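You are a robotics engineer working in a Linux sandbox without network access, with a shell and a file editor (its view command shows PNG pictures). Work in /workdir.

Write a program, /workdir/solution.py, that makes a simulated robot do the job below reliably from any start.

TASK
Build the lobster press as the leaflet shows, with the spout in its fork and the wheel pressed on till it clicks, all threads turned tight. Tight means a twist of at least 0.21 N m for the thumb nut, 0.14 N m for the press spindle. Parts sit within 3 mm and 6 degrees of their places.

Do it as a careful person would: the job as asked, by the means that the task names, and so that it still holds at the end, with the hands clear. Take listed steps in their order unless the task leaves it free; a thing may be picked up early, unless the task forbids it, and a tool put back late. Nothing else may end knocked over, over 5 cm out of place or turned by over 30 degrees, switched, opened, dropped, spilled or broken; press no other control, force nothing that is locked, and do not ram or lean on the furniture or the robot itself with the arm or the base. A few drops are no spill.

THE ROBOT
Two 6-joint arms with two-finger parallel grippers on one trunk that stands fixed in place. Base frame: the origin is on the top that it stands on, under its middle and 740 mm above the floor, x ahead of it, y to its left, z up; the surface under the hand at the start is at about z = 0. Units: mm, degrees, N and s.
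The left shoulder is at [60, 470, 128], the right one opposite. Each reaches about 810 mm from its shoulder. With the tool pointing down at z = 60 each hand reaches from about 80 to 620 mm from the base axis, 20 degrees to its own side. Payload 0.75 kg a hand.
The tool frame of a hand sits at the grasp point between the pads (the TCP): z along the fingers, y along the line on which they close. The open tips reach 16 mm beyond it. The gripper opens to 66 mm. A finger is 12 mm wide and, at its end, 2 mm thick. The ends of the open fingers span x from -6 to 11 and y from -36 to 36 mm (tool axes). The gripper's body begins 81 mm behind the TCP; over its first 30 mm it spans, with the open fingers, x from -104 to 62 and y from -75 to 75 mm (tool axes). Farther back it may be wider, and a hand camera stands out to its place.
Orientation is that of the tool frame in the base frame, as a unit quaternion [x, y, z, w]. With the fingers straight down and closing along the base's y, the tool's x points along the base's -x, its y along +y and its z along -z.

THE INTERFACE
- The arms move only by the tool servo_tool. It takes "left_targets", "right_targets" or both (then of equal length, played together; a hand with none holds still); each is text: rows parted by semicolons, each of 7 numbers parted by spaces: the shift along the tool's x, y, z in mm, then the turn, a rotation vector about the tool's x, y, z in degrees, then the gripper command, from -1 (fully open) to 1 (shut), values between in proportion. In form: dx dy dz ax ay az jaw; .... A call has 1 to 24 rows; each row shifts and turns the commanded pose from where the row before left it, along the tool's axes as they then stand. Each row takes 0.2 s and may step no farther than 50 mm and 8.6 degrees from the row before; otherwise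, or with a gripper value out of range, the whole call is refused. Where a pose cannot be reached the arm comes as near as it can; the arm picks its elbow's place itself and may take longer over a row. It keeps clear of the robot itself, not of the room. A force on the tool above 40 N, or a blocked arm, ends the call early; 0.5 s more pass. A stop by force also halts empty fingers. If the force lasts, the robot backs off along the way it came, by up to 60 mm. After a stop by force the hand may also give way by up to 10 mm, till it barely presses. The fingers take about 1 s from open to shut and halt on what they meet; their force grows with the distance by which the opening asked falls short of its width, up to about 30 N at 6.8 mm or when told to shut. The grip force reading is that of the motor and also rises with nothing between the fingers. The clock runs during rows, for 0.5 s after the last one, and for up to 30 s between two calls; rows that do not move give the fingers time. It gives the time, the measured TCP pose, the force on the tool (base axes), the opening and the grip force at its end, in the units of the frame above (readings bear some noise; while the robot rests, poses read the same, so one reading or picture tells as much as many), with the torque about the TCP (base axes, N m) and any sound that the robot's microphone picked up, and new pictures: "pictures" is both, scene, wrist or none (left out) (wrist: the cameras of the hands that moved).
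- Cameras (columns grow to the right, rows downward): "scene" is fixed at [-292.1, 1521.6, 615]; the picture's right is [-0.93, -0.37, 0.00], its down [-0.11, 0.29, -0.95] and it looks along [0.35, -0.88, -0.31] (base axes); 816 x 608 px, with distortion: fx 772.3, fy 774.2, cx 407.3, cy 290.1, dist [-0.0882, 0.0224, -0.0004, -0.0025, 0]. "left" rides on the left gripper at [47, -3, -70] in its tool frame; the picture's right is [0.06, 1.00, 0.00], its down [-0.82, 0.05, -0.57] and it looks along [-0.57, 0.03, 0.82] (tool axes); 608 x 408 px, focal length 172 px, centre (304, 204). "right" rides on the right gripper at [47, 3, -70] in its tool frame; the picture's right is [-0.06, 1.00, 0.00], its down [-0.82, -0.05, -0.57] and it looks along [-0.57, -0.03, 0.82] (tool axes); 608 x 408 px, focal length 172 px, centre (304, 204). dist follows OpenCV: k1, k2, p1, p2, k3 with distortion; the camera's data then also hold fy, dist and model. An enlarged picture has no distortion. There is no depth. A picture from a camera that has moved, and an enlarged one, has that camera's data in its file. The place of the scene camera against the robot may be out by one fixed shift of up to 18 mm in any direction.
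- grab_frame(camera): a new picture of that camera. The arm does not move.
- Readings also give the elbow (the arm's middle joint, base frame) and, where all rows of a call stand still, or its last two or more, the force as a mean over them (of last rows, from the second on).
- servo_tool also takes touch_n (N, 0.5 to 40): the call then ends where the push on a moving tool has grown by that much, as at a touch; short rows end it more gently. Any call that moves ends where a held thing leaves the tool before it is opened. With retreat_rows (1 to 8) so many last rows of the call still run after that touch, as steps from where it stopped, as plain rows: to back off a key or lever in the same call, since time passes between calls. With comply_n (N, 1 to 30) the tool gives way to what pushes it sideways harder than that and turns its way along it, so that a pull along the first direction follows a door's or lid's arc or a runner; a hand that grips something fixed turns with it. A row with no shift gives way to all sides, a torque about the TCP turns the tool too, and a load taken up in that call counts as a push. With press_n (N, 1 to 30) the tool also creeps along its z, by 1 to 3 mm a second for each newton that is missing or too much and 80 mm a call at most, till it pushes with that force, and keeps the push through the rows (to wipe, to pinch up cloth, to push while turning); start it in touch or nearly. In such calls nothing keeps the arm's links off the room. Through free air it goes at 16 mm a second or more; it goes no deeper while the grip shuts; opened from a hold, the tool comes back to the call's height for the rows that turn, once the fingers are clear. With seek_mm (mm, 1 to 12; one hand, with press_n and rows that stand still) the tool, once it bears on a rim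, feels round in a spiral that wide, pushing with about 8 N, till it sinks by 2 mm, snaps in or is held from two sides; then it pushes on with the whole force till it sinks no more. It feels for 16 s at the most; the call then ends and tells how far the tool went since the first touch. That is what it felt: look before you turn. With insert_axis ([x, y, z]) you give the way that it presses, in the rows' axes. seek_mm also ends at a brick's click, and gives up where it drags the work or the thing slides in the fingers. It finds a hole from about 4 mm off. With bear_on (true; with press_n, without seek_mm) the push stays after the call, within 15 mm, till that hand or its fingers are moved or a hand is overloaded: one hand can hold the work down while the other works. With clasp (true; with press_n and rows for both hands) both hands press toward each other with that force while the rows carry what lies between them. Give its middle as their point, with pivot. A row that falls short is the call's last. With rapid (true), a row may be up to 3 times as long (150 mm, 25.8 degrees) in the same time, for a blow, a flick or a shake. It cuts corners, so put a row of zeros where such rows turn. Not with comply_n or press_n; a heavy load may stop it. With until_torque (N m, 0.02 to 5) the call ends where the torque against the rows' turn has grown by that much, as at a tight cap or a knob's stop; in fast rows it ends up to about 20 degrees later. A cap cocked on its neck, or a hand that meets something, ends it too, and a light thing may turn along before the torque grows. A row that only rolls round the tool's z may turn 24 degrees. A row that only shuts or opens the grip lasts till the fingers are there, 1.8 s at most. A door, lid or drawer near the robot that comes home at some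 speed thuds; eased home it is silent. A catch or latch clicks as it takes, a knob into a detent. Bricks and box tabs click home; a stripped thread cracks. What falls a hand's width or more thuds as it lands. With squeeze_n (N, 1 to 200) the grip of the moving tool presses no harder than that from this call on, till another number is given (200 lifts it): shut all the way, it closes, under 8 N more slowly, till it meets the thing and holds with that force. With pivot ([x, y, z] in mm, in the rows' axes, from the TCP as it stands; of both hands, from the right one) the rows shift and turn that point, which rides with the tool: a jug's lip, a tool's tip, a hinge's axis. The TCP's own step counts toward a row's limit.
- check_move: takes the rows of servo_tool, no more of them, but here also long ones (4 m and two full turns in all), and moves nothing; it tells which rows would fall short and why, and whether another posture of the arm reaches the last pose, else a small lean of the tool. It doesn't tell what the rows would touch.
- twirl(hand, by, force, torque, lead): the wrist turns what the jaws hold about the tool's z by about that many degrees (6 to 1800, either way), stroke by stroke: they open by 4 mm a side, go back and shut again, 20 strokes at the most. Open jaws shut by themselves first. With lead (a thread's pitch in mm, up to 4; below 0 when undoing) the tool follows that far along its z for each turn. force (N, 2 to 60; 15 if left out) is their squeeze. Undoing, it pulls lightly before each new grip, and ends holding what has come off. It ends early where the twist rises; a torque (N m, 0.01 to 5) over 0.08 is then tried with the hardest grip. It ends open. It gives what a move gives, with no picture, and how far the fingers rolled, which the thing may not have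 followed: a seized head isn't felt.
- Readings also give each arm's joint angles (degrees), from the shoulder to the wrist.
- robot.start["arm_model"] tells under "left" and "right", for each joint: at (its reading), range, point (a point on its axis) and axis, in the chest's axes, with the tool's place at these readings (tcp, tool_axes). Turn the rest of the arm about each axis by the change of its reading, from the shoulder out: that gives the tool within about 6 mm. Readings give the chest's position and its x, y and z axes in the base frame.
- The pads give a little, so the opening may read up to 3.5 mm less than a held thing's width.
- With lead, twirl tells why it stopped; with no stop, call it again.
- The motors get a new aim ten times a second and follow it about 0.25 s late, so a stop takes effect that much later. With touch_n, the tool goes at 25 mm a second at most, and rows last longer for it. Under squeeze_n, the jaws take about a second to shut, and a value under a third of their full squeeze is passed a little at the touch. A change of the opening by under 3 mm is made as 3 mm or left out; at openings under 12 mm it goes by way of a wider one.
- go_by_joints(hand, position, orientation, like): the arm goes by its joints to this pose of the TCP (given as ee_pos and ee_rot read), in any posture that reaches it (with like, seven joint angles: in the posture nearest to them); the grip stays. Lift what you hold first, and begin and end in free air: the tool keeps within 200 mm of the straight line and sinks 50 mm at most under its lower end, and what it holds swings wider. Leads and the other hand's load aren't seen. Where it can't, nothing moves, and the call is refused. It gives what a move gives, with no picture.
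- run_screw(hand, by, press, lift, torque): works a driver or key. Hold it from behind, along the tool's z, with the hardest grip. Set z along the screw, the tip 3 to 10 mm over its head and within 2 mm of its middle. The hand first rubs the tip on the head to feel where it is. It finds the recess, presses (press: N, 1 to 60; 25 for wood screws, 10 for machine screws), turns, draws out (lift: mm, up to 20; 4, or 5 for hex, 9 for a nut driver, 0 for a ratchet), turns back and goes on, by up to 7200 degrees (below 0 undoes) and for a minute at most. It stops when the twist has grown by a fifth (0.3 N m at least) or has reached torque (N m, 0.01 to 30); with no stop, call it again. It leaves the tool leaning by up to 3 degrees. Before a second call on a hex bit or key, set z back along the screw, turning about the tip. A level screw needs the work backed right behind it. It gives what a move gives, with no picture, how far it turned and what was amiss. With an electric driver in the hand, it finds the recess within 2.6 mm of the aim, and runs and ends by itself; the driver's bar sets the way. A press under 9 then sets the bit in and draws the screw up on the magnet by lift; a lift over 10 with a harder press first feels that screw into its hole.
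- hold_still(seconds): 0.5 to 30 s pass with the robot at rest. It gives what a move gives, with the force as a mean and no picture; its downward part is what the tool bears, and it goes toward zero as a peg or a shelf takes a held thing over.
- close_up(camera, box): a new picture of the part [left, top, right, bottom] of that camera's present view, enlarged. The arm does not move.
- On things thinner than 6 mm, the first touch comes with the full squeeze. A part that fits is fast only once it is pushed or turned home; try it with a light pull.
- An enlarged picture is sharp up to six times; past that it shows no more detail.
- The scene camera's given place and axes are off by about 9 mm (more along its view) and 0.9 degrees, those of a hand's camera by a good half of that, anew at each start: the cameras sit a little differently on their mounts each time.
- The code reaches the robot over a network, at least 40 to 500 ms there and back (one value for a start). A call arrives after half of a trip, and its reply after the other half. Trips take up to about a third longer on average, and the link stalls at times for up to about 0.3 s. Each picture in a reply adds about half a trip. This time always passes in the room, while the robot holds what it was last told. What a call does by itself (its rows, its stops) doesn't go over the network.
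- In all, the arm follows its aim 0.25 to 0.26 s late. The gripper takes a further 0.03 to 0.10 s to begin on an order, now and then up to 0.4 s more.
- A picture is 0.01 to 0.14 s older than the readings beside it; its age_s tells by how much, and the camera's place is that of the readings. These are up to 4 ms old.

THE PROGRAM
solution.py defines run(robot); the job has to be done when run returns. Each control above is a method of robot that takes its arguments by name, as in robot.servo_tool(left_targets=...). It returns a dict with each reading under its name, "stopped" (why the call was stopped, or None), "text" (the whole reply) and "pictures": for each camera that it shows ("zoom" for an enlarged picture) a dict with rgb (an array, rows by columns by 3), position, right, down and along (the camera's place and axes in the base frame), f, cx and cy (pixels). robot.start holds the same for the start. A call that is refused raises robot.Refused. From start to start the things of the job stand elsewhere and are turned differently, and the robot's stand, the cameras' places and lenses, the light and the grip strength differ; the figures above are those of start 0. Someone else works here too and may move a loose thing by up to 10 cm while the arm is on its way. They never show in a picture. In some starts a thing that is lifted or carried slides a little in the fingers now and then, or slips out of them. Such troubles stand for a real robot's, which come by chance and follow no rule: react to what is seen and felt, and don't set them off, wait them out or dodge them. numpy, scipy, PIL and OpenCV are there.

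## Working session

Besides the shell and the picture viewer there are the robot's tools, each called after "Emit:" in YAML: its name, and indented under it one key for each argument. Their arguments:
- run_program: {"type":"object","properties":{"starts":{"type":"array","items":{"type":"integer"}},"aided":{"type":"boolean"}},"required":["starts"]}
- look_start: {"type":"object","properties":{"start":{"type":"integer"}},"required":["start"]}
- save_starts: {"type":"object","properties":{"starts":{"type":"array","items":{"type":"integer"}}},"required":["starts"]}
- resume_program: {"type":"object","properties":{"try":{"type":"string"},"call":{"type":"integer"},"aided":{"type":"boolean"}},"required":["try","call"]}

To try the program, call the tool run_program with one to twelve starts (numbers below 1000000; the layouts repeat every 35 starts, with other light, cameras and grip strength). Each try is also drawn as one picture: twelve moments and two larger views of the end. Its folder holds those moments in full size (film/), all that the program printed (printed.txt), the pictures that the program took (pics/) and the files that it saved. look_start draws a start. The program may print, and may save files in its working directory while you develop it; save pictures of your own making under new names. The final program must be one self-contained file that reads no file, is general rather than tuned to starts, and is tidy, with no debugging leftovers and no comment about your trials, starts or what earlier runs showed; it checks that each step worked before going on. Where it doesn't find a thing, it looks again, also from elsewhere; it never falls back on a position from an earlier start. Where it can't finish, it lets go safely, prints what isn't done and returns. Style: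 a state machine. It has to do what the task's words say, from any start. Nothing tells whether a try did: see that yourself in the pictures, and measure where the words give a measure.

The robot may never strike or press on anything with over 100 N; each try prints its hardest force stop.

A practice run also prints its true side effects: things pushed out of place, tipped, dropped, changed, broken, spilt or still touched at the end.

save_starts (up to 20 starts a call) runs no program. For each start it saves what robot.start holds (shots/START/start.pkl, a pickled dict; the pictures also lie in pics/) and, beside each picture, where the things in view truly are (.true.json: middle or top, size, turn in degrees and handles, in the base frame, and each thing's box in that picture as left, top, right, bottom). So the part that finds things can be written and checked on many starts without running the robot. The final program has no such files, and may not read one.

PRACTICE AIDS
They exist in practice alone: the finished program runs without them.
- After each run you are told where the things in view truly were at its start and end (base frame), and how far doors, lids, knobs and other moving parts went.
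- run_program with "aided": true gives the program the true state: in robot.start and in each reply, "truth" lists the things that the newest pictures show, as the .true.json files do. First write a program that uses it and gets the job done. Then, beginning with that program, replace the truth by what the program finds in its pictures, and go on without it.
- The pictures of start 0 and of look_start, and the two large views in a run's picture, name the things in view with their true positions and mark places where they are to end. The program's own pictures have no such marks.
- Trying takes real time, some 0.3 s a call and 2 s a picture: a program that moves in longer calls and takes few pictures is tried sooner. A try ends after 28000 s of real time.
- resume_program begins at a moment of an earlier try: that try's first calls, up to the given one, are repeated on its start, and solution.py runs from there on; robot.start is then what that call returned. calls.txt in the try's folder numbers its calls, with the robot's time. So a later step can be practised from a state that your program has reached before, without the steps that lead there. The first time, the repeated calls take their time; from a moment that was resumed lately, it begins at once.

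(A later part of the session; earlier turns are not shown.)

```bash
cd /workdir; cat dev/e_room.py
```

```text
from d_parts import *


# ------------------------------------------------------------------ keeping clear

def hand_balls(width):
    """Balls (x, y, z, radius in tool axes) that together hold the hand."""
    finger = [(14, (1, 4, 7), 1.7), (9, (0, 4, 7.5), 2.3), (2, (-2.5, 3, 8.5), 3.4), (-7, (-4, 3, 9), 5),
              (-19, (-7, 2, 10), 6.8), (-33, (-10, 2, 13), 8.5), (-50, (-14, 3, 20), 11), (-68, (-14, 2, 18), 12)]
    balls = [(x, side * (width / 2 + 0.1 * (16 - z) + r - 0.4), z, r)
             for side in (-1, 1) for z, xs, r in finger for x in xs]
    balls += [(x, y, -95, 19) for x in (-14, 14) for y in (-60, -36, -12, 12, 36, 60)]
    balls += [(x, 0, -116, 29) for x in (-78, -50)] + [(-93, y, z, 14) for y in (-14, 14) for z in (-103, -129)]
    balls += [(51, 0, -73, 14), (38, 0, -80, 14)] + [(0, 0, z, 42) for z in (-135, -168, -200)]
    return np.array(balls)


def arm_balls(arm):
    """A few large balls, in the room's axes, that together hold an arm's forearm and hand."""
    elbow, wrist, tool = arm.linkage.chain(arm.joints)
    hand = np.array([(0, 0, -25, 55), (0, 0, -90, 85), (-65, 0, -115, 50), (0, 0, -160, 55)])
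    return np.vstack([np.c_[apply(tool, hand[:, :3]), hand[:, 3]], np.c_[np.linspace(wrist, elbow, 6), [50] * 6]])


AMPLE = 12.0
SWERVES = [np.zeros(3)] + [reach * level(a) for reach in (20, 45) for a in range(0, 360, 60)]
UNSEEN = Thing(Kind("unseen", [], [cuboid((130, 600), (-400, 450), (0, ROD_TOP)),
                                   cuboid((590, 700), (-400, 450), (0, 270))]), np.eye(4))


class Room:
    """The things on the counter, those still to be found, the hand's poses at mishaps, and ways for the arms."""

    def __init__(self, arms):
        stands = [drum(75, 0, 150, *arm.linkage.shoulder[:2]) for arm in arms] + [drum(50, 0, 400, 10)]
        walls = [cuboid((730, 760), (-600, 600), (0, 700)), cuboid((-100, 740), (-625, -595), (0, 700)),
                 cuboid((-300, -160), (-625, -400), (0, 700))]
        self.arms, self.things = arms, [Thing(Kind("room", [], stands + walls), np.eye(4)), UNSEEN]
        self.missing, self.mishaps = [], []

    @property
    def safe_height(self):
        """How high a hand has to be to pass over whatever is still to be found."""
        return max((thing.kind.corners[:, 2].max() + 45 for thing in self.missing), default=0.0)

    def but(self, *skip):
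        return [thing for thing in self.things if thing not in skip]

    def stand(self, thing):
        """Sets a flat-footed thing upright on what bears it, if its pose is nearly that; tells whether it is."""
        foot = thing.middle * [1, 1, 0]
        floor = TRAY_FLOOR * any(t.kind in (TRAY, DRAINER) and t.distance(foot + 2 * UP) < 1 for t in self.things)
        T = upright((0, 0, floor), heading(thing.T[:3, 0]))
        T = shifted(T, foot - apply(T, thing.kind.middle) * [1, 1, 0])
        shift, degrees = apart(T, thing.T)
        standing = thing.kind in STANDING and shift < 9 and degrees < (20 if thing.kind is NUT else 7)
        thing.T = T if standing else thing.T
        return standing

    def lose(self, thing):
        if thing in self.things:
            self.things.remove(thing)
            self.missing.append(thing)

    def gaps(self, arm, joints, width=None, skip=(), load=None):
        """For each posture, how far each ball of the arm and each point of a load (in tool axes) is from everything."""
        elbow, wrist, tool = arm.linkage.chain(joints)
        balls = hand_balls(arm.width if width is None else width)
        if load is not None:
            balls = np.vstack([balls, np.c_[load, np.zeros(len(load))]])
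        points = balls[:, :3] @ np.swapaxes(tool[:, :3, :3], 1, 2) + tool[:, None, :3, 3]
        forearm = wrist[:, None] + np.linspace(0.15, 1, 6)[:, None] * (elbow - wrist)[:, None]
        corner = arm.linkage.shoulder + arm.linkage.upper * (spun(2, joints[:, 0]) @ spun(1, joints[:, 1]))[..., 2]
        points, radii = np.concatenate([points, forearm, corner[:, None]], 1), np.r_[balls[:, 3], [38] * 6, 22]
        gaps = np.minimum(points[..., 2] - radii, 40)
        radii = np.broadcast_to(radii, gaps.shape)
        for thing in self.things:
            near = ((points + radii[..., None] > thing.bounds[0] - 40)
                    & (points - radii[..., None] < thing.bounds[1] + 40)).all(-1)
            if thing not in skip and near.any():
                gaps[near] = np.minimum(gaps[near], thing.distance(points[near]) - radii[near])
        for other in self.arms:
            if other is not arm and other not in skip and np.abs(points[..., 1] - other.tool[1, 3]).min() < 280:
                for *centre, radius in arm_balls(other):
                    gaps = np.minimum(gaps, np.linalg.norm(points - centre, axis=-1) - radii - radius)
        return gaps

    def clearance(self, arm, joints, width=None, skip=(), load=None):
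        return self.gaps(arm, joints, width, skip, load).min(1)

    def margin(self, arm, joints):
        """The least clearance of the arm and its load over these postures."""
        skip, load = ((arm.load.thing,), apply(arm.load.T, arm.load.thing.kind.skin)) if arm.load else ((), None)
        return self.clearance(arm, joints, None, skip, load).min()

    def climb(self, arm, T, height):
        """The margin and joint angles of a way from a pose up to a height, which swerves if it has to."""
        linkage, best = arm.linkage, (-np.inf, None)
        enough = min(self.margin(arm, linkage.solve(T[None])) - 1.5, AMPLE)
        for swerve in SWERVES:
            knee = raised(linkage, shifted(T, swerve), min(height, T[2, 3] + 45))
            path = linkage.solve(np.vstack([between(T, knee), between(knee, raised(linkage, knee, height))]))
            path = np.clip(path, *(linkage.limits + (0.04, -0.04)).T)
            best = max(best, (self.margin(arm, path[::2]), path), key=lambda option: option[0])
            if best[0] >= enough:
                return AMPLE, best[1]
        return best

    def way(self, arm, T):
        """Joint angles for a way to this pose: up, across and down, as low as keeps well clear."""
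        ends, best = (arm.tool, T), (-np.inf, -np.inf, None)
        for height in np.arange(np.clip(min(E[2, 3] for E in ends), self.safe_height, 439), 440, 35):
            (rising, up), (sinking, down) = (self.climb(arm, E, height) for E in ends)
            across = np.linspace(up[-1], down[-1], int(np.abs(down[-1] - up[-1]).max() / 0.02) + 2)
            path, clear = np.vstack([up, across, down[::-1], arm.linkage.solve(T)]), self.margin(arm, across[::2])
            if np.abs(np.diff(path, axis=0)).max() < 0.5:
                best = max(best, (min(rising, clear, sinking), clear, path), key=lambda option: option[:2])
            if best[0] >= 4 and best[1] >= 2 * AMPLE:
                break
        if best[0] < 4:
            raise Trouble(f"the {arm.name} arm finds no clear way")
        return best[2]

    def travel(self, arm, T):
        arm.follow(self.way(arm, T), 36.0 if arm.load else 46.0)

    def park(self, arm):
        """Takes an arm to its own side, high above the counter."""
        rest = pose(arm.linkage.shoulder * [1, 0.95, 0] + [290, 0, 280], facing(0))
        if apart(arm.tool, rest)[0] > 30:
            self.travel(arm, rest)

    def use(self, arm):
        """Makes room for an arm."""
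        for other in self.arms:
            if other is not arm:
                self.park(other)

    def vantage(self, arm, point, distance, yaw=0.0, lean=10.0, roll=0.0):
        """A free pose, as like the given one as can be, from which the camera sees the point beyond the fingers.

        The yaw counts from the line between the arm's shoulder and the point.
        """
        outward = heading(point - arm.linkage.shoulder)
        options = [(y, t, r, d) for y in (0, -20, 20, -45, 45) for t in (0, 10, -10, 22, 35, 50)
                   for r in (0, -30, 30) for d in (0, 40, 90)]
        axes = np.array([facing(outward + yaw + y, lean + t) @ about(UP, roll + r) for y, t, r, _ in options])
        poses = np.array([pose(point - R @ (arm.mount[:3, 3] + UP * (distance + option[3])), R)
                          for R, option in zip(axes, options)])
        joints = arm.linkage.solve(poses)
        cost = arm.linkage.strain(joints) + (np.abs(options) / [60, 30, 90, 80]).sum(1)
        for k in np.argsort(cost)[:np.isfinite(cost).sum()]:
            if poses[k, 2, 3] > self.safe_height and self.clearance(arm, joints[k:k + 1], None, self.arms)[0] > 30:
                return poses[k]
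        return None

    def watch(self, arm, point, area, *posture):
        """Takes the camera to a vantage; gives a list with its picture of the area, empty if there is no such place."""
        T = self.vantage(arm, point, *posture)
        if T is None:
            return []
        self.use(arm)
        self.travel(arm, T)
        return [arm.look(area)]


def raised(linkage, T, height):
    """The pose lifted to at least this height, and drawn toward the shoulder as far as the reach asks."""
    rise = max(height - T[2, 3], 0.0)
    wrist = T[:3, 3] - linkage.hand * T[:3, 2] - linkage.shoulder
    reach = max(0.96 * (linkage.upper + linkage.fore), np.linalg.norm(wrist))
    beyond = np.hypot(*wrist[:2]) - np.sqrt(max(reach ** 2 - (wrist[2] + rise) ** 2, 150.0 ** 2))
    return shifted(T, UP * rise - level(heading(wrist)) * max(beyond, 0.0))
```

```bash
cd /workdir; cat dev/c_arm.py; cat dev/hooks.py dev/state.py dev/calls.py dev/b.sh
```

```text
from b_kin import *


# ------------------------------------------------------------------ the hands

class Trouble(Exception):
    """A step cannot go on as planned."""


def finger_edges(width):
    """The edges of the fingers that the hand's camera sees sharply, in tool axes."""
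    lines = []
    for side in (-1, 1):
        ends = [((8.8, -0.07, 16), (-0.75, -0.07, 16), (0, 0, 1), 8),
                ((-0.75, -0.07, 16), (-22.7, 6.06, -43.8), (-1, 0, 0), 30),
                ((8.8, 2, 16), (16, 16.9, -18.8), (1, 0, 0), 20)]
        lines += [(*(np.add([a, b], (0, width / 2, 0)) * (1, side, 1)), out, count) for a, b, out, count in ends]
    return Model(Wire(lines))


def finger_screen(width):
    """What the fingers and their rail hide from the hand's camera, in tool axes."""
    tip = box((-1.4, 9.4), (-0.6, 2.5), (16.6,)) + box((-27,), (6.2, 26), (-54,)) + box((18.5,), (4.5, 22), (-30,))
    root = box((18,), (4.5, 22), (-30,)) + box((31.5,), (6, 27.5), (-48, -60)) + box((-26, 22), (7, 29), (-55, -80))
    blocks = [np.add(corners, (0, width / 2, 0)) * (1, side, 1)
              for side in (-1, 1) for corners in (tip + box((18,), (7, 26), (-60,)), root)]
    return Model(*(Block(b, step=99) for b in blocks + [box((-30, 30), (-76, 76), (-110, -79))]))


def camera_of(picture):
    axes = np.column_stack([picture["right"], picture["down"], picture["along"]])
    return pose(picture["position"], Rotation.from_matrix(axes).as_matrix())


def between(A, B, step=8.0, degrees=3.0):
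    """Poses on the straight way from A to B, without A."""
    d = gap(A, B)
    count = int(max(np.linalg.norm(d[:3]) / step, np.degrees(np.linalg.norm(d[3:])) / degrees)) + 1
    return np.array([nudged(A, d * (k + 1) / count) for k in range(count)])


class Arm:
    """One arm with its gripper and camera. Its poses are true ones: the readings plus the joints' offsets."""

    PLAY = np.radians([0.14, 0.66, 0.44, 0.18, 0.2, 0.24])

    def __init__(self, robot, name):
        self.robot, self.name = robot, name
        self.linkage = Linkage(robot.start["arm_model"][name], np.array(robot.start["chest position"]))
        self.read = self.aim = self.linkage.first
        self.offsets, self.lag = np.zeros(6), np.zeros(6)
        self.jaw, self.load, self.clicks = -1.0, None, 0
        self.lens = {key: robot.start["pictures"][name][key] for key in ("f", "cx", "cy")}
        self.told_mount = inverse(self.linkage.forward(self.read)) @ camera_of(robot.start["pictures"][name])
        self.mount = self.told_mount
        self.note(robot.start)

    @property
    def joints(self):
        return self.read + self.offsets

    @property
    def tool(self):
        return self.linkage.forward(self.joints)

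    @property
    def holding(self):
        return self.load is not None and self.width > 0.8

    def note(self, reply):
        name = self.name
        tool = pose(reply[name + "_ee_pos"], Rotation.from_quat(reply[name + "_ee_rot"]).as_matrix())
        q = self.linkage.angles(reply[name + "_joint angles"])
        J = self.linkage.jacobian(q) * np.array([1, 1, 1, 700, 700, 700])[:, None]
        miss = gap(self.linkage.forward(q), tool) * [1, 1, 1, 700, 700, 700]
        self.read = q + np.linalg.solve(J.T @ J + 200.0 ** 2 * np.eye(6), J.T @ miss)
        self.width = reply[name + "_gripper_width"]
        self.force, self.torque = np.array(reply[name + "_contact_force"]), np.array(reply[name + "_wrist_torque"])
        sounds = " ".join(line for line in reply["text"].split("\n") if line.startswith("heard"))
        self.clicks += "snap" in sounds or "click" in sounds

    def paced(self, path, speed):
        """Picks joint angles for rows of about `speed` mm, with gentle ends, from a closely spaced path."""
        path = np.vstack([self.joints, path])
        poses = self.linkage.forward(path)
        steps = np.array([gap(a, b) for a, b in zip(poses, poses[1:])])
        cost = np.maximum(np.linalg.norm(steps[:, :3], axis=1) / speed,
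                          np.degrees(np.linalg.norm(steps[:, 3:], axis=1)) / 8.0)
        rows = np.r_[0, np.cumsum(cost + 1e-6)]
        ease = [0.5] if rows[-1] > 1.5 else []
        lengths = np.r_[ease, np.ones(int(np.ceil(rows[-1] - 2 * sum(ease)))), ease]
        at = np.cumsum(lengths) / lengths.sum() * rows[-1]
        return np.column_stack([np.interp(at, rows, joint) for joint in path.T])

    def aims(self, path):
        """Commands that take the joints along the path: each leads its joint by the play that friction leaves."""
        path, lead, aims = path - self.offsets, np.zeros(6), []
        for q, step in zip(path, np.diff(path, axis=0, prepend=[self.read])):
            rate = np.clip(step * len(path) / np.radians(0.1), -1, 1)
            lead = rate + 0.6 * lead * (1 - np.abs(rate))
            aims.append(q + self.PLAY * lead)
        return np.clip(aims, *(self.linkage.limits + (0.01, -0.01)).T)

    def play(self, aims, jaws=None, **options):
        """Sends rows through these commanded joint angles; tells whether they were stopped, as options allow."""
        targets = zip(self.linkage.forward(aims), [self.jaw] * len(aims) if jaws is None else jaws)
        poses, jaws = [self.linkage.forward(self.aim)], []
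        for T, jaw in targets:
            way = between(poses[-1], T, 49.5, 8.5)
            poses, jaws = poses + list(way), jaws + [jaw] * len(way)
        for first in range(0, len(jaws), 24):
            rows = []
            for a, b, jaw in zip(poses[first:], poses[first + 1:first + 25], jaws[first:]):
                step = inverse(a) @ b
                rows.append(" ".join(f"{v:.4f}" for v in (*step[:3, 3], *np.degrees(turn_of(step[:3, :3])), jaw)))
            reply = self.robot.servo_tool(**{self.name + "_targets": ";".join(rows)}, **options)
            self.note(reply)
            self.jaw, self.aim = jaws[first + len(rows) - 1], self.linkage.solve(poses[first + len(rows)])
            stop = reply["stopped"] or next((s for s in reply["text"].split("\n") if "out of reach" in s), None)
            if stop:
                self.aim = self.aim_after_stop(poses[first:first + 25], stop)
                if "left the tool" in stop:
                    self.let_go()
                    raise Trouble(f"a part slipped out of the {self.name} hand")
                shift, degrees = apart(self.linkage.forward(self.read), poses[-1])
                if not options and (reply["stopped"] or shift > 14 or degrees > 6):
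                    raise Trouble(f"the {self.name} arm did not get through: {stop}")
                return True
        if "press_n" in options:
            self.aim = self.linkage.solve(backed(self.linkage.forward(self.read), -3))
        return False

    def let_go(self):
        """Notes that the load has left the hand here."""
        if self.load:
            self.load.thing.T = self.tool @ self.load.T
        self.load = None

    def aim_after_stop(self, poses, reason):
        if "on the row's line" not in reason:
            return self.read
        way = np.vstack([between(a, b, 0.3) for a, b in zip(poses, poses[1:])])
        miss = np.linalg.norm(way[:, :3, 3] - self.linkage.forward(self.read)[:3, 3], axis=1)
        return self.linkage.solve(way[miss.argmin()])

    def follow(self, path, speed=46.0, free=True, **options):
        """Moves along closely spaced joint angles. In free air, what is left over tells where the command lies."""
        aims, expected = self.aims(self.paced(path, speed)), self.read
        for aim in aims:
            expected = np.clip(expected, aim - self.PLAY, aim + self.PLAY)
        stop = self.play(aims, **options)
        far = np.abs(path[-1] - path[0]).max() > 0.1
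        self.lag = (0.8 if far else 0.55) * np.clip(self.read - expected, -0.02, 0.02) * (not stop)
        self.aim = self.aim + free * self.lag
        return stop

    def go(self, T, speed=30.0, **options):
        """Moves straight to a pose."""
        return self.follow(self.linkage.solve(between(self.tool, T)), speed, **options)

    def feel(self, T, touch, free=False, most=np.inf):
        """Moves slowly toward a pose, on past the joints' friction and lag, but no further once it pushes with `most`;
        tells whether something is in the way."""
        way, lead, stalls = unit(gap(self.tool, T)[:3]), 0.0, 0
        for _ in range(14):
            before, aim = self.tool, shifted(T, lead * way)
            stopped = self.go(aim, 15, free=False, touch_n=touch * (1 + 0.3 * stalls))
            miss, moved = gap(self.tool, T)[:3], gap(before, self.tool)[:3] @ way
            short = miss @ way
            if -self.force @ way > most or (stopped and np.linalg.norm(miss - short * way) > 8):
                break
            if short < 2:
                self.aim = self.aim + (self.lag if free else self.linkage.solve(T) - self.linkage.solve(aim))
                return False
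            stalls = stalls + 1 if moved < 0.9 else 0
            if stalls > 1:
                break
            lead += 0 if stopped else min(short, 5)
        if not stopped:
            self.play([self.read])
        return True

    def settle(self, T, within=0.7, point=(0, 0, 0), tries=4):
        """Corrects the pose till this point of the tool lies within so many mm of its place, sideways above all."""
        for _ in range(tries):
            miss = apply(T, point) - apply(self.tool, point)
            if np.linalg.norm(miss * [1, 1, 0.4]) < within and np.linalg.norm(gap(self.tool, T)[3:]) < 0.012:
                return
            self.go(T)

    def grip(self, width):
        """Opens or shuts the fingers to a width while the arm stands still."""
        self.play([self.aim], [1 - width / 33.0])

    def press(self, force, rows, **options):
        """Bears on what the hand touches for so many still rows."""
        self.play([self.aim] * rows, press_n=force, **options)

    def sees(self, T, point):
        """Tells whether the camera has this point well within its picture when the tool is at a pose."""
        c = apply(inverse(T @ self.mount), point)
        return bool((self.lens["f"] * np.abs(c[:2]) < 0.95 * c[2] * np.array([self.lens["cx"], self.lens["cy"]])).all())

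    def window(self, points, margin=6.0):
        """The part of the camera's picture that holds these points, in the picture's own proportions."""
        c = apply(inverse(self.tool @ self.mount), points)
        half = np.array([self.lens["cx"], self.lens["cy"]])
        pixels = np.clip(half + self.lens["f"] * c[:, :2] / np.maximum(c[:, 2:], 5), 0, 2 * half)
        low, high = pixels.min(0) - margin, pixels.max(0) + margin
        size = half * np.clip(((high - low) / (2 * half)).max(), 0.2, 1)
        middle = np.clip((low + high) / 2, size, 2 * half - size)
        return [int(round(v)) for v in (*(middle - size), *(middle + size))]

    def look(self, points=None):
        """A new picture from the hand's camera, whole or enlarged on these points."""
        if points is None:
            return self.view(self.robot.grab_frame(camera=self.name)["pictures"][self.name])
        return self.view(self.robot.close_up(camera=self.name, box=self.window(points))["pictures"]["zoom"])

    def view(self, picture):
        read = self.linkage.solve(camera_of(picture) @ inverse(self.told_mount))
        view = View(picture, None)
        view.arm, view.read, view.fingers = self, read, finger_screen(self.width)
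        return self.place(view)

    def place(self, view):
        """Sets where the view's camera and fingers were, by what is now known of the arm."""
        view.tool = self.linkage.forward(view.read + self.offsets)
        view.camera, view.screens = view.tool @ self.mount, [(view.fingers, view.tool)]
        return view
def hook(robot):
    def srch(fit,view,model,poses,shifts,step,prior,others=(),keep=3,expected=None):
        LAST['fit']=fit; name=sys._getframe(2).f_code.co_name
        if name!='add':
            overlay(view,model,fit.T,others,f'{robot.n:03d}{name[0]} {name} {fit.share:.2f}/{fit.count}')
            with open('fits.pkl','ab') as f: pickle.dump(dict(n=robot.n,name=name,T=fit.T,camera=view.camera,tool=view.tool,width=view.arm.width,kind=next((k.name for k in GRIPS if k.model is model),'group')),f)
    wrapfn('search',srch)
    wrapfn('grade',lambda g,*a:LAST.update(grade=g))
    wrapfn('hunt',lambda r,views,kind,*a:say(f'  #{robot.n} hunt',kind.name,' | '.join(f'{g:.2f} {t.middle.round()} t{t.tilt:.0f}' for g,t in r[:2]),tr(r[0][1]) if r else ''))
    def tr(th):
        c=[t for t in KNOWN.values() if NAME.get(t['name']) is th.kind]
        if not c: return ''
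        t=min(c,key=lambda t:np.linalg.norm(th.middle-t['centre'])); return f"TRUE-est {(np.array(t['centre'])-th.middle).round(1)} tilt {t['tilt']}/{th.tilt:.0f}"+('' if t['n']==robot.n else ' (old)')
    fs=lambda:f"share {LAST['fit'].share:.2f}/{LAST['fit'].count}"
    F=lambda a:np.array(robot.last[a.name+'_contact_force'])
    trace(Bench,'recheck',lambda r,b,a,th:say(f'  #{robot.n} recheck',fs(),f"grade {LAST['grade']:.2f}",tr(th)))
    f0=Bench.find_in_hand
    def fih(b,a,*x):
        old=a.load.T; r=f0(b,a,*x); h=a.load
        say(f'  #{robot.n} in hand w {a.width:.1f} share {r:.2f}/{LAST["fit"].count} moved',sixs(gap(old,h.T)),tr(h.thing)); return r
    Bench.find_in_hand=fih
    trace(Bench,'register',lambda r,b,v,p,*a:say(f'  #{robot.n} register',fs(),(apply(r,p)-p).round(1)))
    trace(Bench,'lower',lambda r,b,a,goal,*x,**k:say(f'  #{robot.n} lower left {r:.1f}',sixs(gap(goal,a.tool)),'F',F(a),'w',a.width))
    trace(Bench,'shows_seated',lambda r,b,v,th,w:say(f'  #{robot.n} seated',r,fs(),f"grade {LAST['grade']:.2f}",sixs(gap(th.T,LAST['fit'].T)),tr(th)))
    trace(Bench,'follow_press',lambda r,b,a:say(f'  #{robot.n} follow_press',fs(),tr(b.base)))
    trace(Bench,'centre',lambda r,b,a,seat:say(f'  #{robot.n} centred',(apply(a.tool,a.load.T[:3,3])-seat[:3,3]).round(1)))
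    trace(Screwing,'nip',lambda r,s,last:say(f'  #{robot.n} nip {r:.2f} turned {s.turned:.0f} left {s.left():.1f}'))
    trace(Screwing,'longest_strokes',lambda r,s:say(f'  #{robot.n} strokes {r[0].name} lean {angle(r[1][:3,2],-UP):.0f} span {r[3]-r[2]} turned {s.turned:.0f}'))
    def cal(r,c):
        say(f'  #{robot.n} cal views {len(c.views)} shares {min(v.share for v in c.views):.2f} resid {max(apart(v.camera@v.base,c.base.T)[0] for v in c.views):.1f}',tr(c.base),f'yaw {heading(c.base.T[:3,0]):.1f}')
    trace(Calibration,'polish',cal)
    def rt(r,room,th,*a):
        c,p=r.cost,r if r.arm else None; say('  route',f'{c:.1f}',*((p.arm.name,f'open {p.grips.opening}','direct' if p.direct else f'via {p.end[:2,3].round()}',f'lean {angle((th.T@p.grip)[:3,2],-UP):.0f}->{angle((p.end@p.grip)[:3,2],-UP):.0f}') if p else ()))
    wrapfn('route',rt)
    LAST['tr']=tr
def devrun(job,state):
    robot=job.robot; t0=time.process_time()
    while state:
        name=state.__name__; robot.tag=name
        if name in ('choose','carry','tighten','fasten','survey','recover'): job.state=name; checkpoint(robot,job,name)
        say(f'{name.upper()} {job.steps[0].kind.name if job.steps else ""} #{robot.n} t {robot.t:.0f} cpu {time.process_time()-t0:.0f}')
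        if STOP(job,name): say('dev stop'); return
        try: state=state()
        except (Trouble,robot.Refused) as e:
            say(f'!! TROUBLE #{robot.n} {name}: {e}'); print(f'{name}: {e}'); state=job.after_trouble(state)
    say(f'END #{robot.n} t {robot.t:.0f} cpu {time.process_time()-t0:.0f}')
STOP=lambda job,name:False
def run(robot):
    robot=Rec(robot); hook(robot)
    try:
        job=restore(robot)
        if job: devrun(job,getattr(job,job.state))
        else: job=Job(robot); devrun(job,job.calibrate)
    except Exception: say('!! CRASH',traceback.format_exc()); print(traceback.format_exc()[-400:])
import sys,glob,os; sys.path.insert(0,'/workdir/dev')
from util import *
from k_job import *
exec(open('/workdir/dev/truthroom.py').read())
class Rb: pass
def load_state(run,t=None):
    fs=sorted(glob.glob(f'/workdir/runs/{run}/state_*.pkl'),key=lambda f:float(f.split('_')[-1][:-4])); g=globals()
    f=fs[-1] if t is None else min(fs,key=lambda f:abs(float(f.split('_')[-1][:-4])-t))
    class U(pickle.Unpickler):
        def persistent_load(s,p): return Rb() if p=='robot' else g[p.split(':')[-1]]
    return U(open(f,'rb')).load()
def runs(n): return sorted((os.path.basename(d) for d in glob.glob(f'/workdir/runs/{n}_start*')),key=lambda r:int(r.split('start')[1]))
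if __name__=='__main__':
  for r in runs(sys.argv[1]):
    s=int(r.split('start')[1]); j=load_state(r); out=[]; worst=0
    for th in j.room.things[1:]:
        t=min((t for t in truth(s) if NAME.get(t['name']) is th.kind),key=lambda t:np.linalg.norm(th.middle-t['centre']),default=None)
        if t is None: out.append('no truth for '+th.kind.name); continue
        e=t['centre']-th.middle; y=wrap((heading(th.T[:3,0])-t['yaw'])*360/th.kind.period)*th.kind.period/360 if th.kind.period>60 else wrap(heading(th.T[:3,0])-t['yaw']) if th.kind is POT else 0
        if np.linalg.norm(e[:2])>11 or abs(e[2])>4.5 and th.kind is not LEAFLET or abs(th.tilt-t['tilt'])>4 or abs(y)>4: out.append(f"{th.kind.name} {e.round()} tilt {t['tilt']}/{th.tilt:.0f} yaw {y:.0f}")
    print(s,len(j.room.things),'MISSING '+str([t.kind.name for t in j.room.missing]) if j.room.missing else '',' | '.join(out))
import sys; sys.path.insert(0,'/workdir/dev')
from util import *
log=readlog(sys.argv[1]); a,b=map(int,sys.argv[2].split('-')); std=('time','left_','right_','chest','hardest','stops so far','left joints','right joints')
for i,(n,k,r) in enumerate(log):
    if a<=i<=b:
        h='left' if 'left_targets' in k or k.get('hand')=='left' else 'right'
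        if n in('close_up','grab_frame'): print(i,n,[ (t['name'],t['centre'],t['tilt']) for t in r.get('truth',[]) if len(sys.argv)>3 and sys.argv[3] in t['name']]); continue
        rows=len(k.get(h+'_targets','').split(';')); o={x:y for x,y in k.items() if 'targets' not in x}
        print(i,n[:5],h[0],rows,o or '',f"t{r['time']:.1f}",r[h+'_ee_pos'],'w',r[h+'_gripper_width'],'g',r[h+'_grip_force'],'F',r[h+'_contact_force'],'M',r[h+'_wrist_torque'],' / '.join(l[:230] for l in r['text'].split('\n') if not l.startswith(std)))
#!/bin/bash
cd /workdir; python3 dev/mk.py $(ls dev/[a-z]_*.py | grep -v '/t_' | sed 's/dev\///; s/\.py//') rec truthroom hooks $@ && python3 -m pyflakes solution.py 2>/dev/null | grep -v "imported but unused\|redefinition"; python3 -c "import ast;ast.parse(open('/workdir/solution.py').read())"
```

```bash
cd /workdir; grep -n -A32 "TROUBLE #390" runs/040_start43/dev.txt | cut -c1-200; python3 dev/calls.py 040_start43 386-402 nut | cut -c1-330
```

```text
174:!! TROUBLE #390 carry: a part slipped out of the left hand
175-RECOVER nut #390 t 821 cpu 64
176-  #395 follow_press share 0.88/634 TRUE-est [4.8 1.8 0. ] tilt 0/0
177-CHOOSE nut #395 t 830 cpu 64
178-FIND nut #395 t 830 cpu 64
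179-  #397 hunt nut 0.53 [347. -15.  18.] t7 | 0.53 [344.  -9.  34.] t8 TRUE-est [ 2.4  0.  -5.8] tilt 124/7
180-  #397 hunt nut 0.49 [346.  -9.  18.] t91 | 0.48 [351. -14.  18.] t93 TRUE-est [ 2.7 -6.3 -6.4] tilt 124/91
181-  #402 hunt nut 0.21 [347. -16.  18.] t2 | 0.00 [320.  -9.  18.] t1 TRUE-est [ 2.   0.8 -6.2] tilt 124/2
182-  #402 hunt nut 0.19 [344. -17.  12.] t89 | 0.18 [346. -12.  20.] t89 TRUE-est [ 5.3  1.6 -0.1] tilt 124/89
183-  #405 hunt nut 0.51 [342.  -3.  36.] t3 | 0.43 [348. -11.  18.] t3 TRUE-est [  6.6 -12.  -23.9] tilt 124/3
184-  #405 hunt nut 0.60 [347.  -8.  17.] t90 | 0.48 [347. -10.  18.] t91 TRUE-est [ 1.7 -7.3 -4.7] tilt 124/90
185-  #408 hunt nut 0.40 [344. -14.  17.] t2 | 0.29 [342. -19.  37.] t5 TRUE-est [ 4.7 -0.9 -5.2] tilt 124/2
186-  #408 hunt nut 0.29 [349. -21.  16.] t92 | 0.29 [340. -14.  18.] t89 TRUE-est [-0.4  6.2 -4.3] tilt 124/92
187-  #411 hunt nut 0.00 [499. 216.  18.] t1 | 0.00 [499. 233.  18.] t1 TRUE-est [-150.1 -231.5   -5.7] tilt 124/1
188-  #411 hunt nut 0.00 [509.  84.  18.] t92 | 0.00 [510.  32.  17.] t95 TRUE-est [-160.4  -99.5   -6.2] tilt 124/92
189-  #413 hunt nut 0.07 [177.  67.  17.] t1 | 0.07 [176.  78.  36.] t2 TRUE-est [172.2 -82.2  -5.1] tilt 124/1
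190-  #413 hunt nut 0.11 [176.  72.  36.] t90 | 0.10 [176.  58.  37.] t88 TRUE-est [ 62.  -91.3 149.4] tilt 0/90
191-  #416 hunt nut 0.00 [496. -87.  18.] t0 | 0.00 [ 481. -175.   17.] t1 TRUE-est [-146.6   71.6   -5.7] tilt 124/0
192-  #416 hunt nut 0.00 [505. -92.  19.] t87 | 0.00 [459. -90.  16.] t99 TRUE-est [-156.    76.5   -7.3] tilt 124/87
193-  #418 hunt nut 0.02 [173.  62.  37.] t1 | 0.00 [177. -47.  36.] t1 TRUE-est [ 65.  -81.4 148.2] tilt 0/1
194-  #418 hunt nut 0.08 [165.  49.  36.] t90 | 0.07 [183.  57.  37.] t91 TRUE-est [ 73.1 -68.5 149.1] tilt 0/90
195-  #421 hunt nut 0.00 [410. 282.  18.] t3 | 0.00 [361. 248.  18.] t2 TRUE-est [ -60.7 -296.7   -5.9] tilt 124/3
196-  #421 hunt nut 0.00 [403. 293.  17.] t90 | 0.00 [324. 439.  18.] t93 TRUE-est [ -54.  -308.2   -4.8] tilt 124/90
197-  #424 hunt nut 0.00 [ 350. -257.   18.] t1 | 0.00 [ 369. -257.   17.] t1 TRUE-est [ -1.2 241.9  -5.8] tilt 124/1
198-  #424 hunt nut 0.00 [ 451. -142.   17.] t92 | 0.00 [ 282. -335.   16.] t97 TRUE-est [-102.2  126.6   -5. ] tilt 124/92
199-  #427 hunt nut 0.00 [420. 266.  18.] t1 | 0.00 [417. 241.  17.] t2 TRUE-est [ -71.2 -280.7   -5.8] tilt 124/1
200-  #427 hunt nut 0.00 [474. 324.  17.] t93 | 0.00 [473. 374.  17.] t93 TRUE-est [-124.9 -338.8   -5.4] tilt 124/93
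201-  #429 hunt nut  
202-  #429 hunt nut  
203-  #431 hunt nut 0.00 [ 96. 380.  18.] t0 | 0.00 [198. 178.  18.] t2 TRUE-est [ 142.3 -398.6  167.1] tilt 0/0
204-  #431 hunt nut 0.00 [ 84. 369.  18.] t90 | 0.00 [103. 375.  18.] t90 TRUE-est [ 154.2 -387.6  167.2] tilt 0/90
205-  #434 hunt nut 0.00 [ 609. -156.   18.] t2 TRUE-est [-260.3  141.5   -5.7] tilt 124/2
206-  #434 hunt nut 0.00 [ 772. -117.   17.] t92 | 0.00 [ 768. -110.   17.] t86 TRUE-est [-423.   101.6   -4.6] tilt 124/92
386 servo l 1  t813.6 [354.2, -0.9, 13.9] w 26.2 g 32.9 F [0.5, 0.4, 8.2] M [0.19, 0.17, 0.02] 
387 servo l 3 {'touch_n': 16.0} t816.3 [353.8, -0.9, 34.4] w 26.2 g 33.0 F [0.7, -0.1, -3.7] M [-0.04, -0.06, -0.01] 
388 servo l 1 {'touch_n': 16.0} t817.4 [354.2, -0.3, 39.0] w 26.2 g 32.8 F [1.3, -1.1, -2.6] M [-0.12, 0.02, -0.02] 
389 close_up [('thumb nut', [238.0, -19.0, 185.0], 0), ('thumb nut', [353.0, 4.0, 39.0], 0)]
390 servo l 10  t820.7 [330.6, 34.9, 159.7] w 0.0 g 25.6 F [2.5, -3.6, 1.5] M [0.07, 0.1, -0.07] stopped in row 5 (left hand): the held thing left the tool; the commanded pose is now the measured one
391 servo l 1  t822.0 [330.3, 35.1, 160.9] w 16.1 g 0.1 F [-0.2, -1.2, -0.2] M [0.09, 0.08, 0.0] 
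392 servo l 5 {'touch_n': 20.0} t825.1 [330.3, 34.3, 215.4] w 16.1 g 0.0 F [-2.9, 5.4, -2.7] M [-0.09, -0.05, 0.0] 
393 servo l 1  t826.8 [330.3, 34.3, 215.4] w 66.1 g 0.1 F [0.5, -1.1, 0.8] M [0.07, 0.06, 0.01] 
394 servo l 9  t829.5 [211.2, 148.0, 360.7] w 66.1 g 0.1 F [1.0, -2.9, 2.6] M [0.1, 0.02, 0.06] 
395 close_up [('thumb nut', [238.0, -19.0, 185.0], 0), ('thumb nut', [349.0, -15.0, 12.0], 124)]
396 servo l 6  t832.7 [334.7, 38.5, 259.7] w 66.1 g 0.0 F [-3.0, 5.0, -3.3] M [-0.08, 0.0, -0.02] 
397 close_up [('thumb nut', [238.0, -19.0, 185.0], 0), ('thumb nut', [349.0, -15.0, 12.0], 124)]
398 servo l 11  t838.4 [353.9, 450.0, 275.0] w 66.1 g 0.1 F [2.1, -0.8, 1.5] M [-0.04, -0.11, -0.01] 
399 servo r 12  t841.7 [350.3, -9.1, 194.6] w 66.1 g 0.0 F [-2.5, -4.4, -0.6] M [-0.1, 0.14, -0.04] 
400 close_up [('thumb nut', [238.0, -19.0, 185.0], 0), ('thumb nut', [349.0, -15.0, 12.0], 124)]
401 servo r 12  t845.7 [354.4, -8.9, 200.9] w 66.1 g 0.0 F [-2.5, -4.2, -1.4] M [0.07, -0.07, -0.05] 
402 close_up [('thumb nut', [238.0, -19.0, 185.0], 0), ('thumb nut', [349.0, -15.0, 12.0], 124)]
```

```bash
cd /workdir; grep -B8 -A14 "TROUBLE #481" runs/040_start19/dev.txt | cut -c1-200; python3 dev/calls.py 040_start19 474-484 nut | cut -c1-330
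```

```text
   # 448 STOP stopped in row 2 (left hand): the force on the tool changed by as much as was asked; the commanded pose now li
  #450 lower left -2.7 [0.8 0.9 -2.7 -1.2 -0.9 0.5] F [ 2.7 -2.1  5.5] w 26.0
FASTEN nut #450 t 754 cpu 77
TIGHTEN nut #455 t 762 cpu 77
  #455 strokes left lean 22 span 128.0 turned 40
  #465 nip 0.00 turned 168 left 8.3
  #480 nip 0.10 turned 198 left 8.2
   # 481 STOP stopped in row 1 (left hand): the arm was blocked (hand on something outside); the commanded pose is now the m
!! TROUBLE #481 tighten: the left arm did not get through: stopped in row 1 (left hand): the arm was blocked (hand on something outside); the commanded pose is now the measured one
RECOVER nut #481 t 800 cpu 77
  #486 follow_press share 0.83/699 TRUE-est [-4.8  3.   0. ] tilt 0/0
CHOOSE nut #486 t 808 cpu 78
FIND nut #486 t 808 cpu 78
  #490 hunt nut 0.44 [458.  64. 192.] t1 | 0.32 [457.  71. 203.] t2 TRUE-est [-4.1  2.7  0.1] tilt 0/1
  #490 hunt nut 0.36 [458.  57. 187.] t100 | 0.32 [458.  70. 189.] t96 TRUE-est [-4.4  9.7  5.3] tilt 0/100
TIGHTEN nut #490 t 813 cpu 81
  #490 strokes left lean 22 span 128.0 turned 198
  #500 nip 0.00 turned 326 left 7.6
  #515 nip 0.07 turned 356 left 7.5
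   # 587 STOP stopped in row 7 (left hand): the torque grew by the amount asked; the commanded pose is now the measured one
  #593 nip 0.34 turned 2214 left 0.0
  #598 nip 0.36 turned 2217 left 0.0
CHECK nut #602 t 1051 cpu 82
474 servo l 1 {'press_n': 3} t794.7 [454.4, 72.0, 196.4] w 26.0 g 32.6 F [13.3, -14.2, -3.4] M [0.09, 0.03, 0.07] 
475 servo l 1 {'press_n': 3} t795.5 [454.3, 72.2, 196.3] w 26.0 g 33.6 F [15.8, -18.8, -2.4] M [-0.01, 0.13, 0.01] 
476 servo l 1 {'press_n': 3} t796.3 [454.3, 72.3, 196.1] w 26.0 g 32.9 F [18.4, -22.2, 0.8] M [0.04, 0.09, 0.05] 
477 servo l 1 {'press_n': 3} t797.1 [454.3, 72.4, 196.0] w 26.0 g 32.6 F [20.0, -23.3, 0.9] M [-0.06, -0.03, 0.03] 
478 servo l 1 {'press_n': 3} t798.0 [454.3, 72.6, 195.8] w 26.0 g 33.1 F [21.1, -25.1, 4.6] M [-0.03, -0.1, 0.09] 
479 servo l 1 {'press_n': 3} t798.8 [454.2, 72.7, 195.6] w 26.0 g 32.8 F [24.4, -28.3, 4.5] M [0.08, -0.07, 0.05] 
480 servo l 1 {'press_n': 3} t799.7 [454.3, 72.8, 195.4] w 26.0 g 32.4 F [24.5, -30.0, 7.1] M [0.16, 0.15, 0.02] 
481 servo l 1  t800.4 [454.8, 74.3, 197.8] w 40.0 g 0.0 F [1.7, -1.5, 1.5] M [0.1, 0.08, 0.01] stopped in row 1 (left hand): the arm was blocked (hand on something outside); the commanded pose is now the measured one
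482 servo l 5 {'touch_n': 20.0} t803.7 [436.0, 77.6, 242.8] w 40.0 g 0.0 F [1.3, -0.8, -2.2] M [-0.11, -0.04, -0.03] 
483 servo l 1 {'touch_n': 20.0} t804.5 [433.9, 77.8, 248.0] w 40.0 g 0.1 F [0.3, 0.6, -2.3] M [-0.12, -0.12, -0.05] 
484 servo l 1  t805.7 [433.4, 77.4, 248.7] w 66.0 g 0.1 F [0.3, -1.7, -2.2] M [-0.06, -0.05, -0.03] 
```

```bash
cd /workdir; python3 dev/calls.py 040_start19 449-474 nut | cut -c1-260
```

```text
449 servo l 1 {'touch_n': 8.0} t753.2 [455.5, 74.3, 192.2] w 26.0 g 32.4 F [4.0, -2.0, 5.8] M [0.14, 0.23, 0.02] 
450 servo l 1  t754.0 [455.5, 74.2, 192.2] w 26.0 g 33.0 F [2.7, -2.1, 5.5] M [0.13, 0.28, -0.11] 
451 servo l 7 {'until_torque': 0.13, 'press_n': 3} t756.1 [457.7, 74.0, 194.3] w 26.0 g 33.2 F [-11.0, 10.1, 2.9] M [0.12, 0.14, 0.06] 
452 servo l 1  t758.0 [457.4, 74.3, 193.2] w 40.0 g 0.1 F [3.9, -3.4, 1.5] M [0.09, 0.06, -0.02] 
453 servo l 6 {'until_torque': 0.2} t759.8 [457.2, 72.2, 182.2] w 40.0 g 0.1 F [6.2, -5.5, 1.0] M [0.08, 0.11, 0.0] 
454 servo l 4  t761.2 [452.6, 86.5, 223.4] w 40.0 g 0.0 F [1.1, -1.2, -1.9] M [-0.05, -0.09, 0.03] 
455 servo l 1  t762.4 [452.5, 86.8, 224.5] w 66.0 g 0.1 F [2.3, -2.2, -0.6] M [-0.04, -0.02, 0.03] 
456 servo l 22  t768.0 [443.1, 86.2, 238.5] w 66.0 g 0.1 F [5.9, -4.7, 2.8] M [0.05, 0.07, 0.01] 
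457 servo l 1  t769.2 [442.7, 86.4, 238.8] w 40.0 g 0.1 F [3.9, -3.8, 1.2] M [0.01, 0.08, 0.0] 
458 servo l 1  t770.0 [441.2, 85.1, 242.6] w 40.0 g 0.2 F [-3.1, 2.2, -2.2] M [0.03, 0.01, -0.01] 
459 servo l 1  t770.8 [442.7, 85.5, 240.3] w 40.0 g 0.0 F [-2.7, 3.0, -1.9] M [-0.13, -0.03, 0.0] 
460 servo l 5 {'touch_n': 10.0} t773.3 [454.3, 74.0, 199.6] w 40.0 g 0.0 F [1.0, 0.4, 1.0] M [0.11, 0.08, 0.01] 
461 servo l 9 {'until_torque': 0.2} t775.7 [454.6, 70.2, 200.1] w 40.0 g 0.1 F [-3.8, 5.9, -1.5] M [-0.1, -0.06, -0.01] 
462 servo l 1  t776.6 [453.2, 70.1, 198.1] w 40.0 g 0.0 F [3.4, -4.8, 1.2] M [-0.06, -0.08, -0.01] 
463 servo l 1  t777.4 [453.1, 70.6, 198.0] w 40.0 g 0.1 F [5.1, -6.1, 1.7] M [-0.06, -0.05, -0.04] 
464 servo l 1  t778.4 [452.6, 70.7, 195.1] w 27.0 g 33.3 F [4.4, -5.2, -0.9] M [-0.08, -0.03, -0.07] 
465 servo l 17 {'until_torque': 0.13, 'press_n': 3} t783.2 [458.5, 75.9, 196.4] w 27.0 g 33.3 F [-8.3, 7.7, 3.4] M [-0.06, 0.11, 0.09] 
466 servo l 1  t784.2 [459.6, 75.3, 192.7] w 40.1 g 0.0 F [-1.6, 0.9, 0.6] M [0.05, 0.11, -0.07] 
467 servo l 18 {'until_torque': 0.2} t788.5 [457.0, 71.4, 189.8] w 40.1 g 0.1 F [-3.8, 4.5, -2.5] M [-0.09, 0.0, -0.03] 
468 servo l 1  t789.3 [454.4, 71.0, 193.9] w 40.1 g 0.0 F [-4.3, 5.9, -2.4] M [-0.1, -0.04, -0.06] 
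469 servo l 1  t790.1 [454.3, 70.9, 196.9] w 40.1 g 0.2 F [1.2, -0.3, -1.1] M [0.0, 0.05, -0.03] 
470 servo l 1  t791.3 [454.4, 71.2, 197.1] w 26.0 g 33.0 F [4.0, -4.4, -0.3] M [0.0, 0.08, -0.01] 
471 servo l 1 {'press_n': 3} t792.2 [454.4, 71.5, 196.7] w 26.0 g 32.9 F [3.6, -6.1, 5.8] M [0.11, 0.18, 0.06] 
472 servo l 1 {'press_n': 3} t793.0 [454.4, 71.7, 196.6] w 26.0 g 32.6 F [7.0, -9.1, 1.7] M [0.22, -0.07, 0.11] 
473 servo l 1 {'press_n': 3} t793.9 [454.4, 71.9, 196.5] w 26.0 g 33.2 F [11.1, -12.3, -2.4] M [0.15, -0.07, 0.04] 
474 servo l 1 {'press_n': 3} t794.7 [454.4, 72.0, 196.4] w 26.0 g 32.6 F [13.3, -14.2, -3.4] M [0.09, 0.03, 0.07] 
```

```bash
cd /workdir; grep -h "nip" runs/040_start*/dev.txt | awk '{print $3, $5}' | tr '\n' ';' | cut -c1-2500
```

```text
0.39 2215;0.34 2236;0.00 168;0.10 198;0.00 326;0.07 356;0.34 2214;0.36 2217;0.00 1088;0.29 1100;0.26 1103;0.37 2184;0.43 2187;0.36 2228;0.35 2240;0.28 1080;0.26 1083;0.36 2184;0.41 2205;0.41 2205;0.37 2214;0.25 1077;0.25 1080;0.44 2188;0.37 2191;0.38 2184;0.39 2199;0.25 1077;0.28 1083;0.35 2183;0.39 2207;0.34 2206;0.36 2212;0.37 2264;0.34 2267;0.27 1092;0.30 1098;0.34 2211;0.36 2217;0.34 2177;0.36 2192;0.27 1083;0.26 1089;0.35 2181;0.36 2190;0.40 2166;0.42 2190;0.30 1088;0.43 1091;0.35 2225;0.37 2231;0.35 2188;0.37 2191;0.32 1080;0.26 1086;0.37 2198;0.34 2207;0.00 160;0.06 190;0.35 2254;0.37 2278;0.00 160;0.15 226;0.16 292;0.09 322;0.27 1095;0.36 1104;0.38 2190;0.38 2193;0.00 2034;0.10 2064;0.33 2182;0.34 2191;0.26 1077;0.30 1083;
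```

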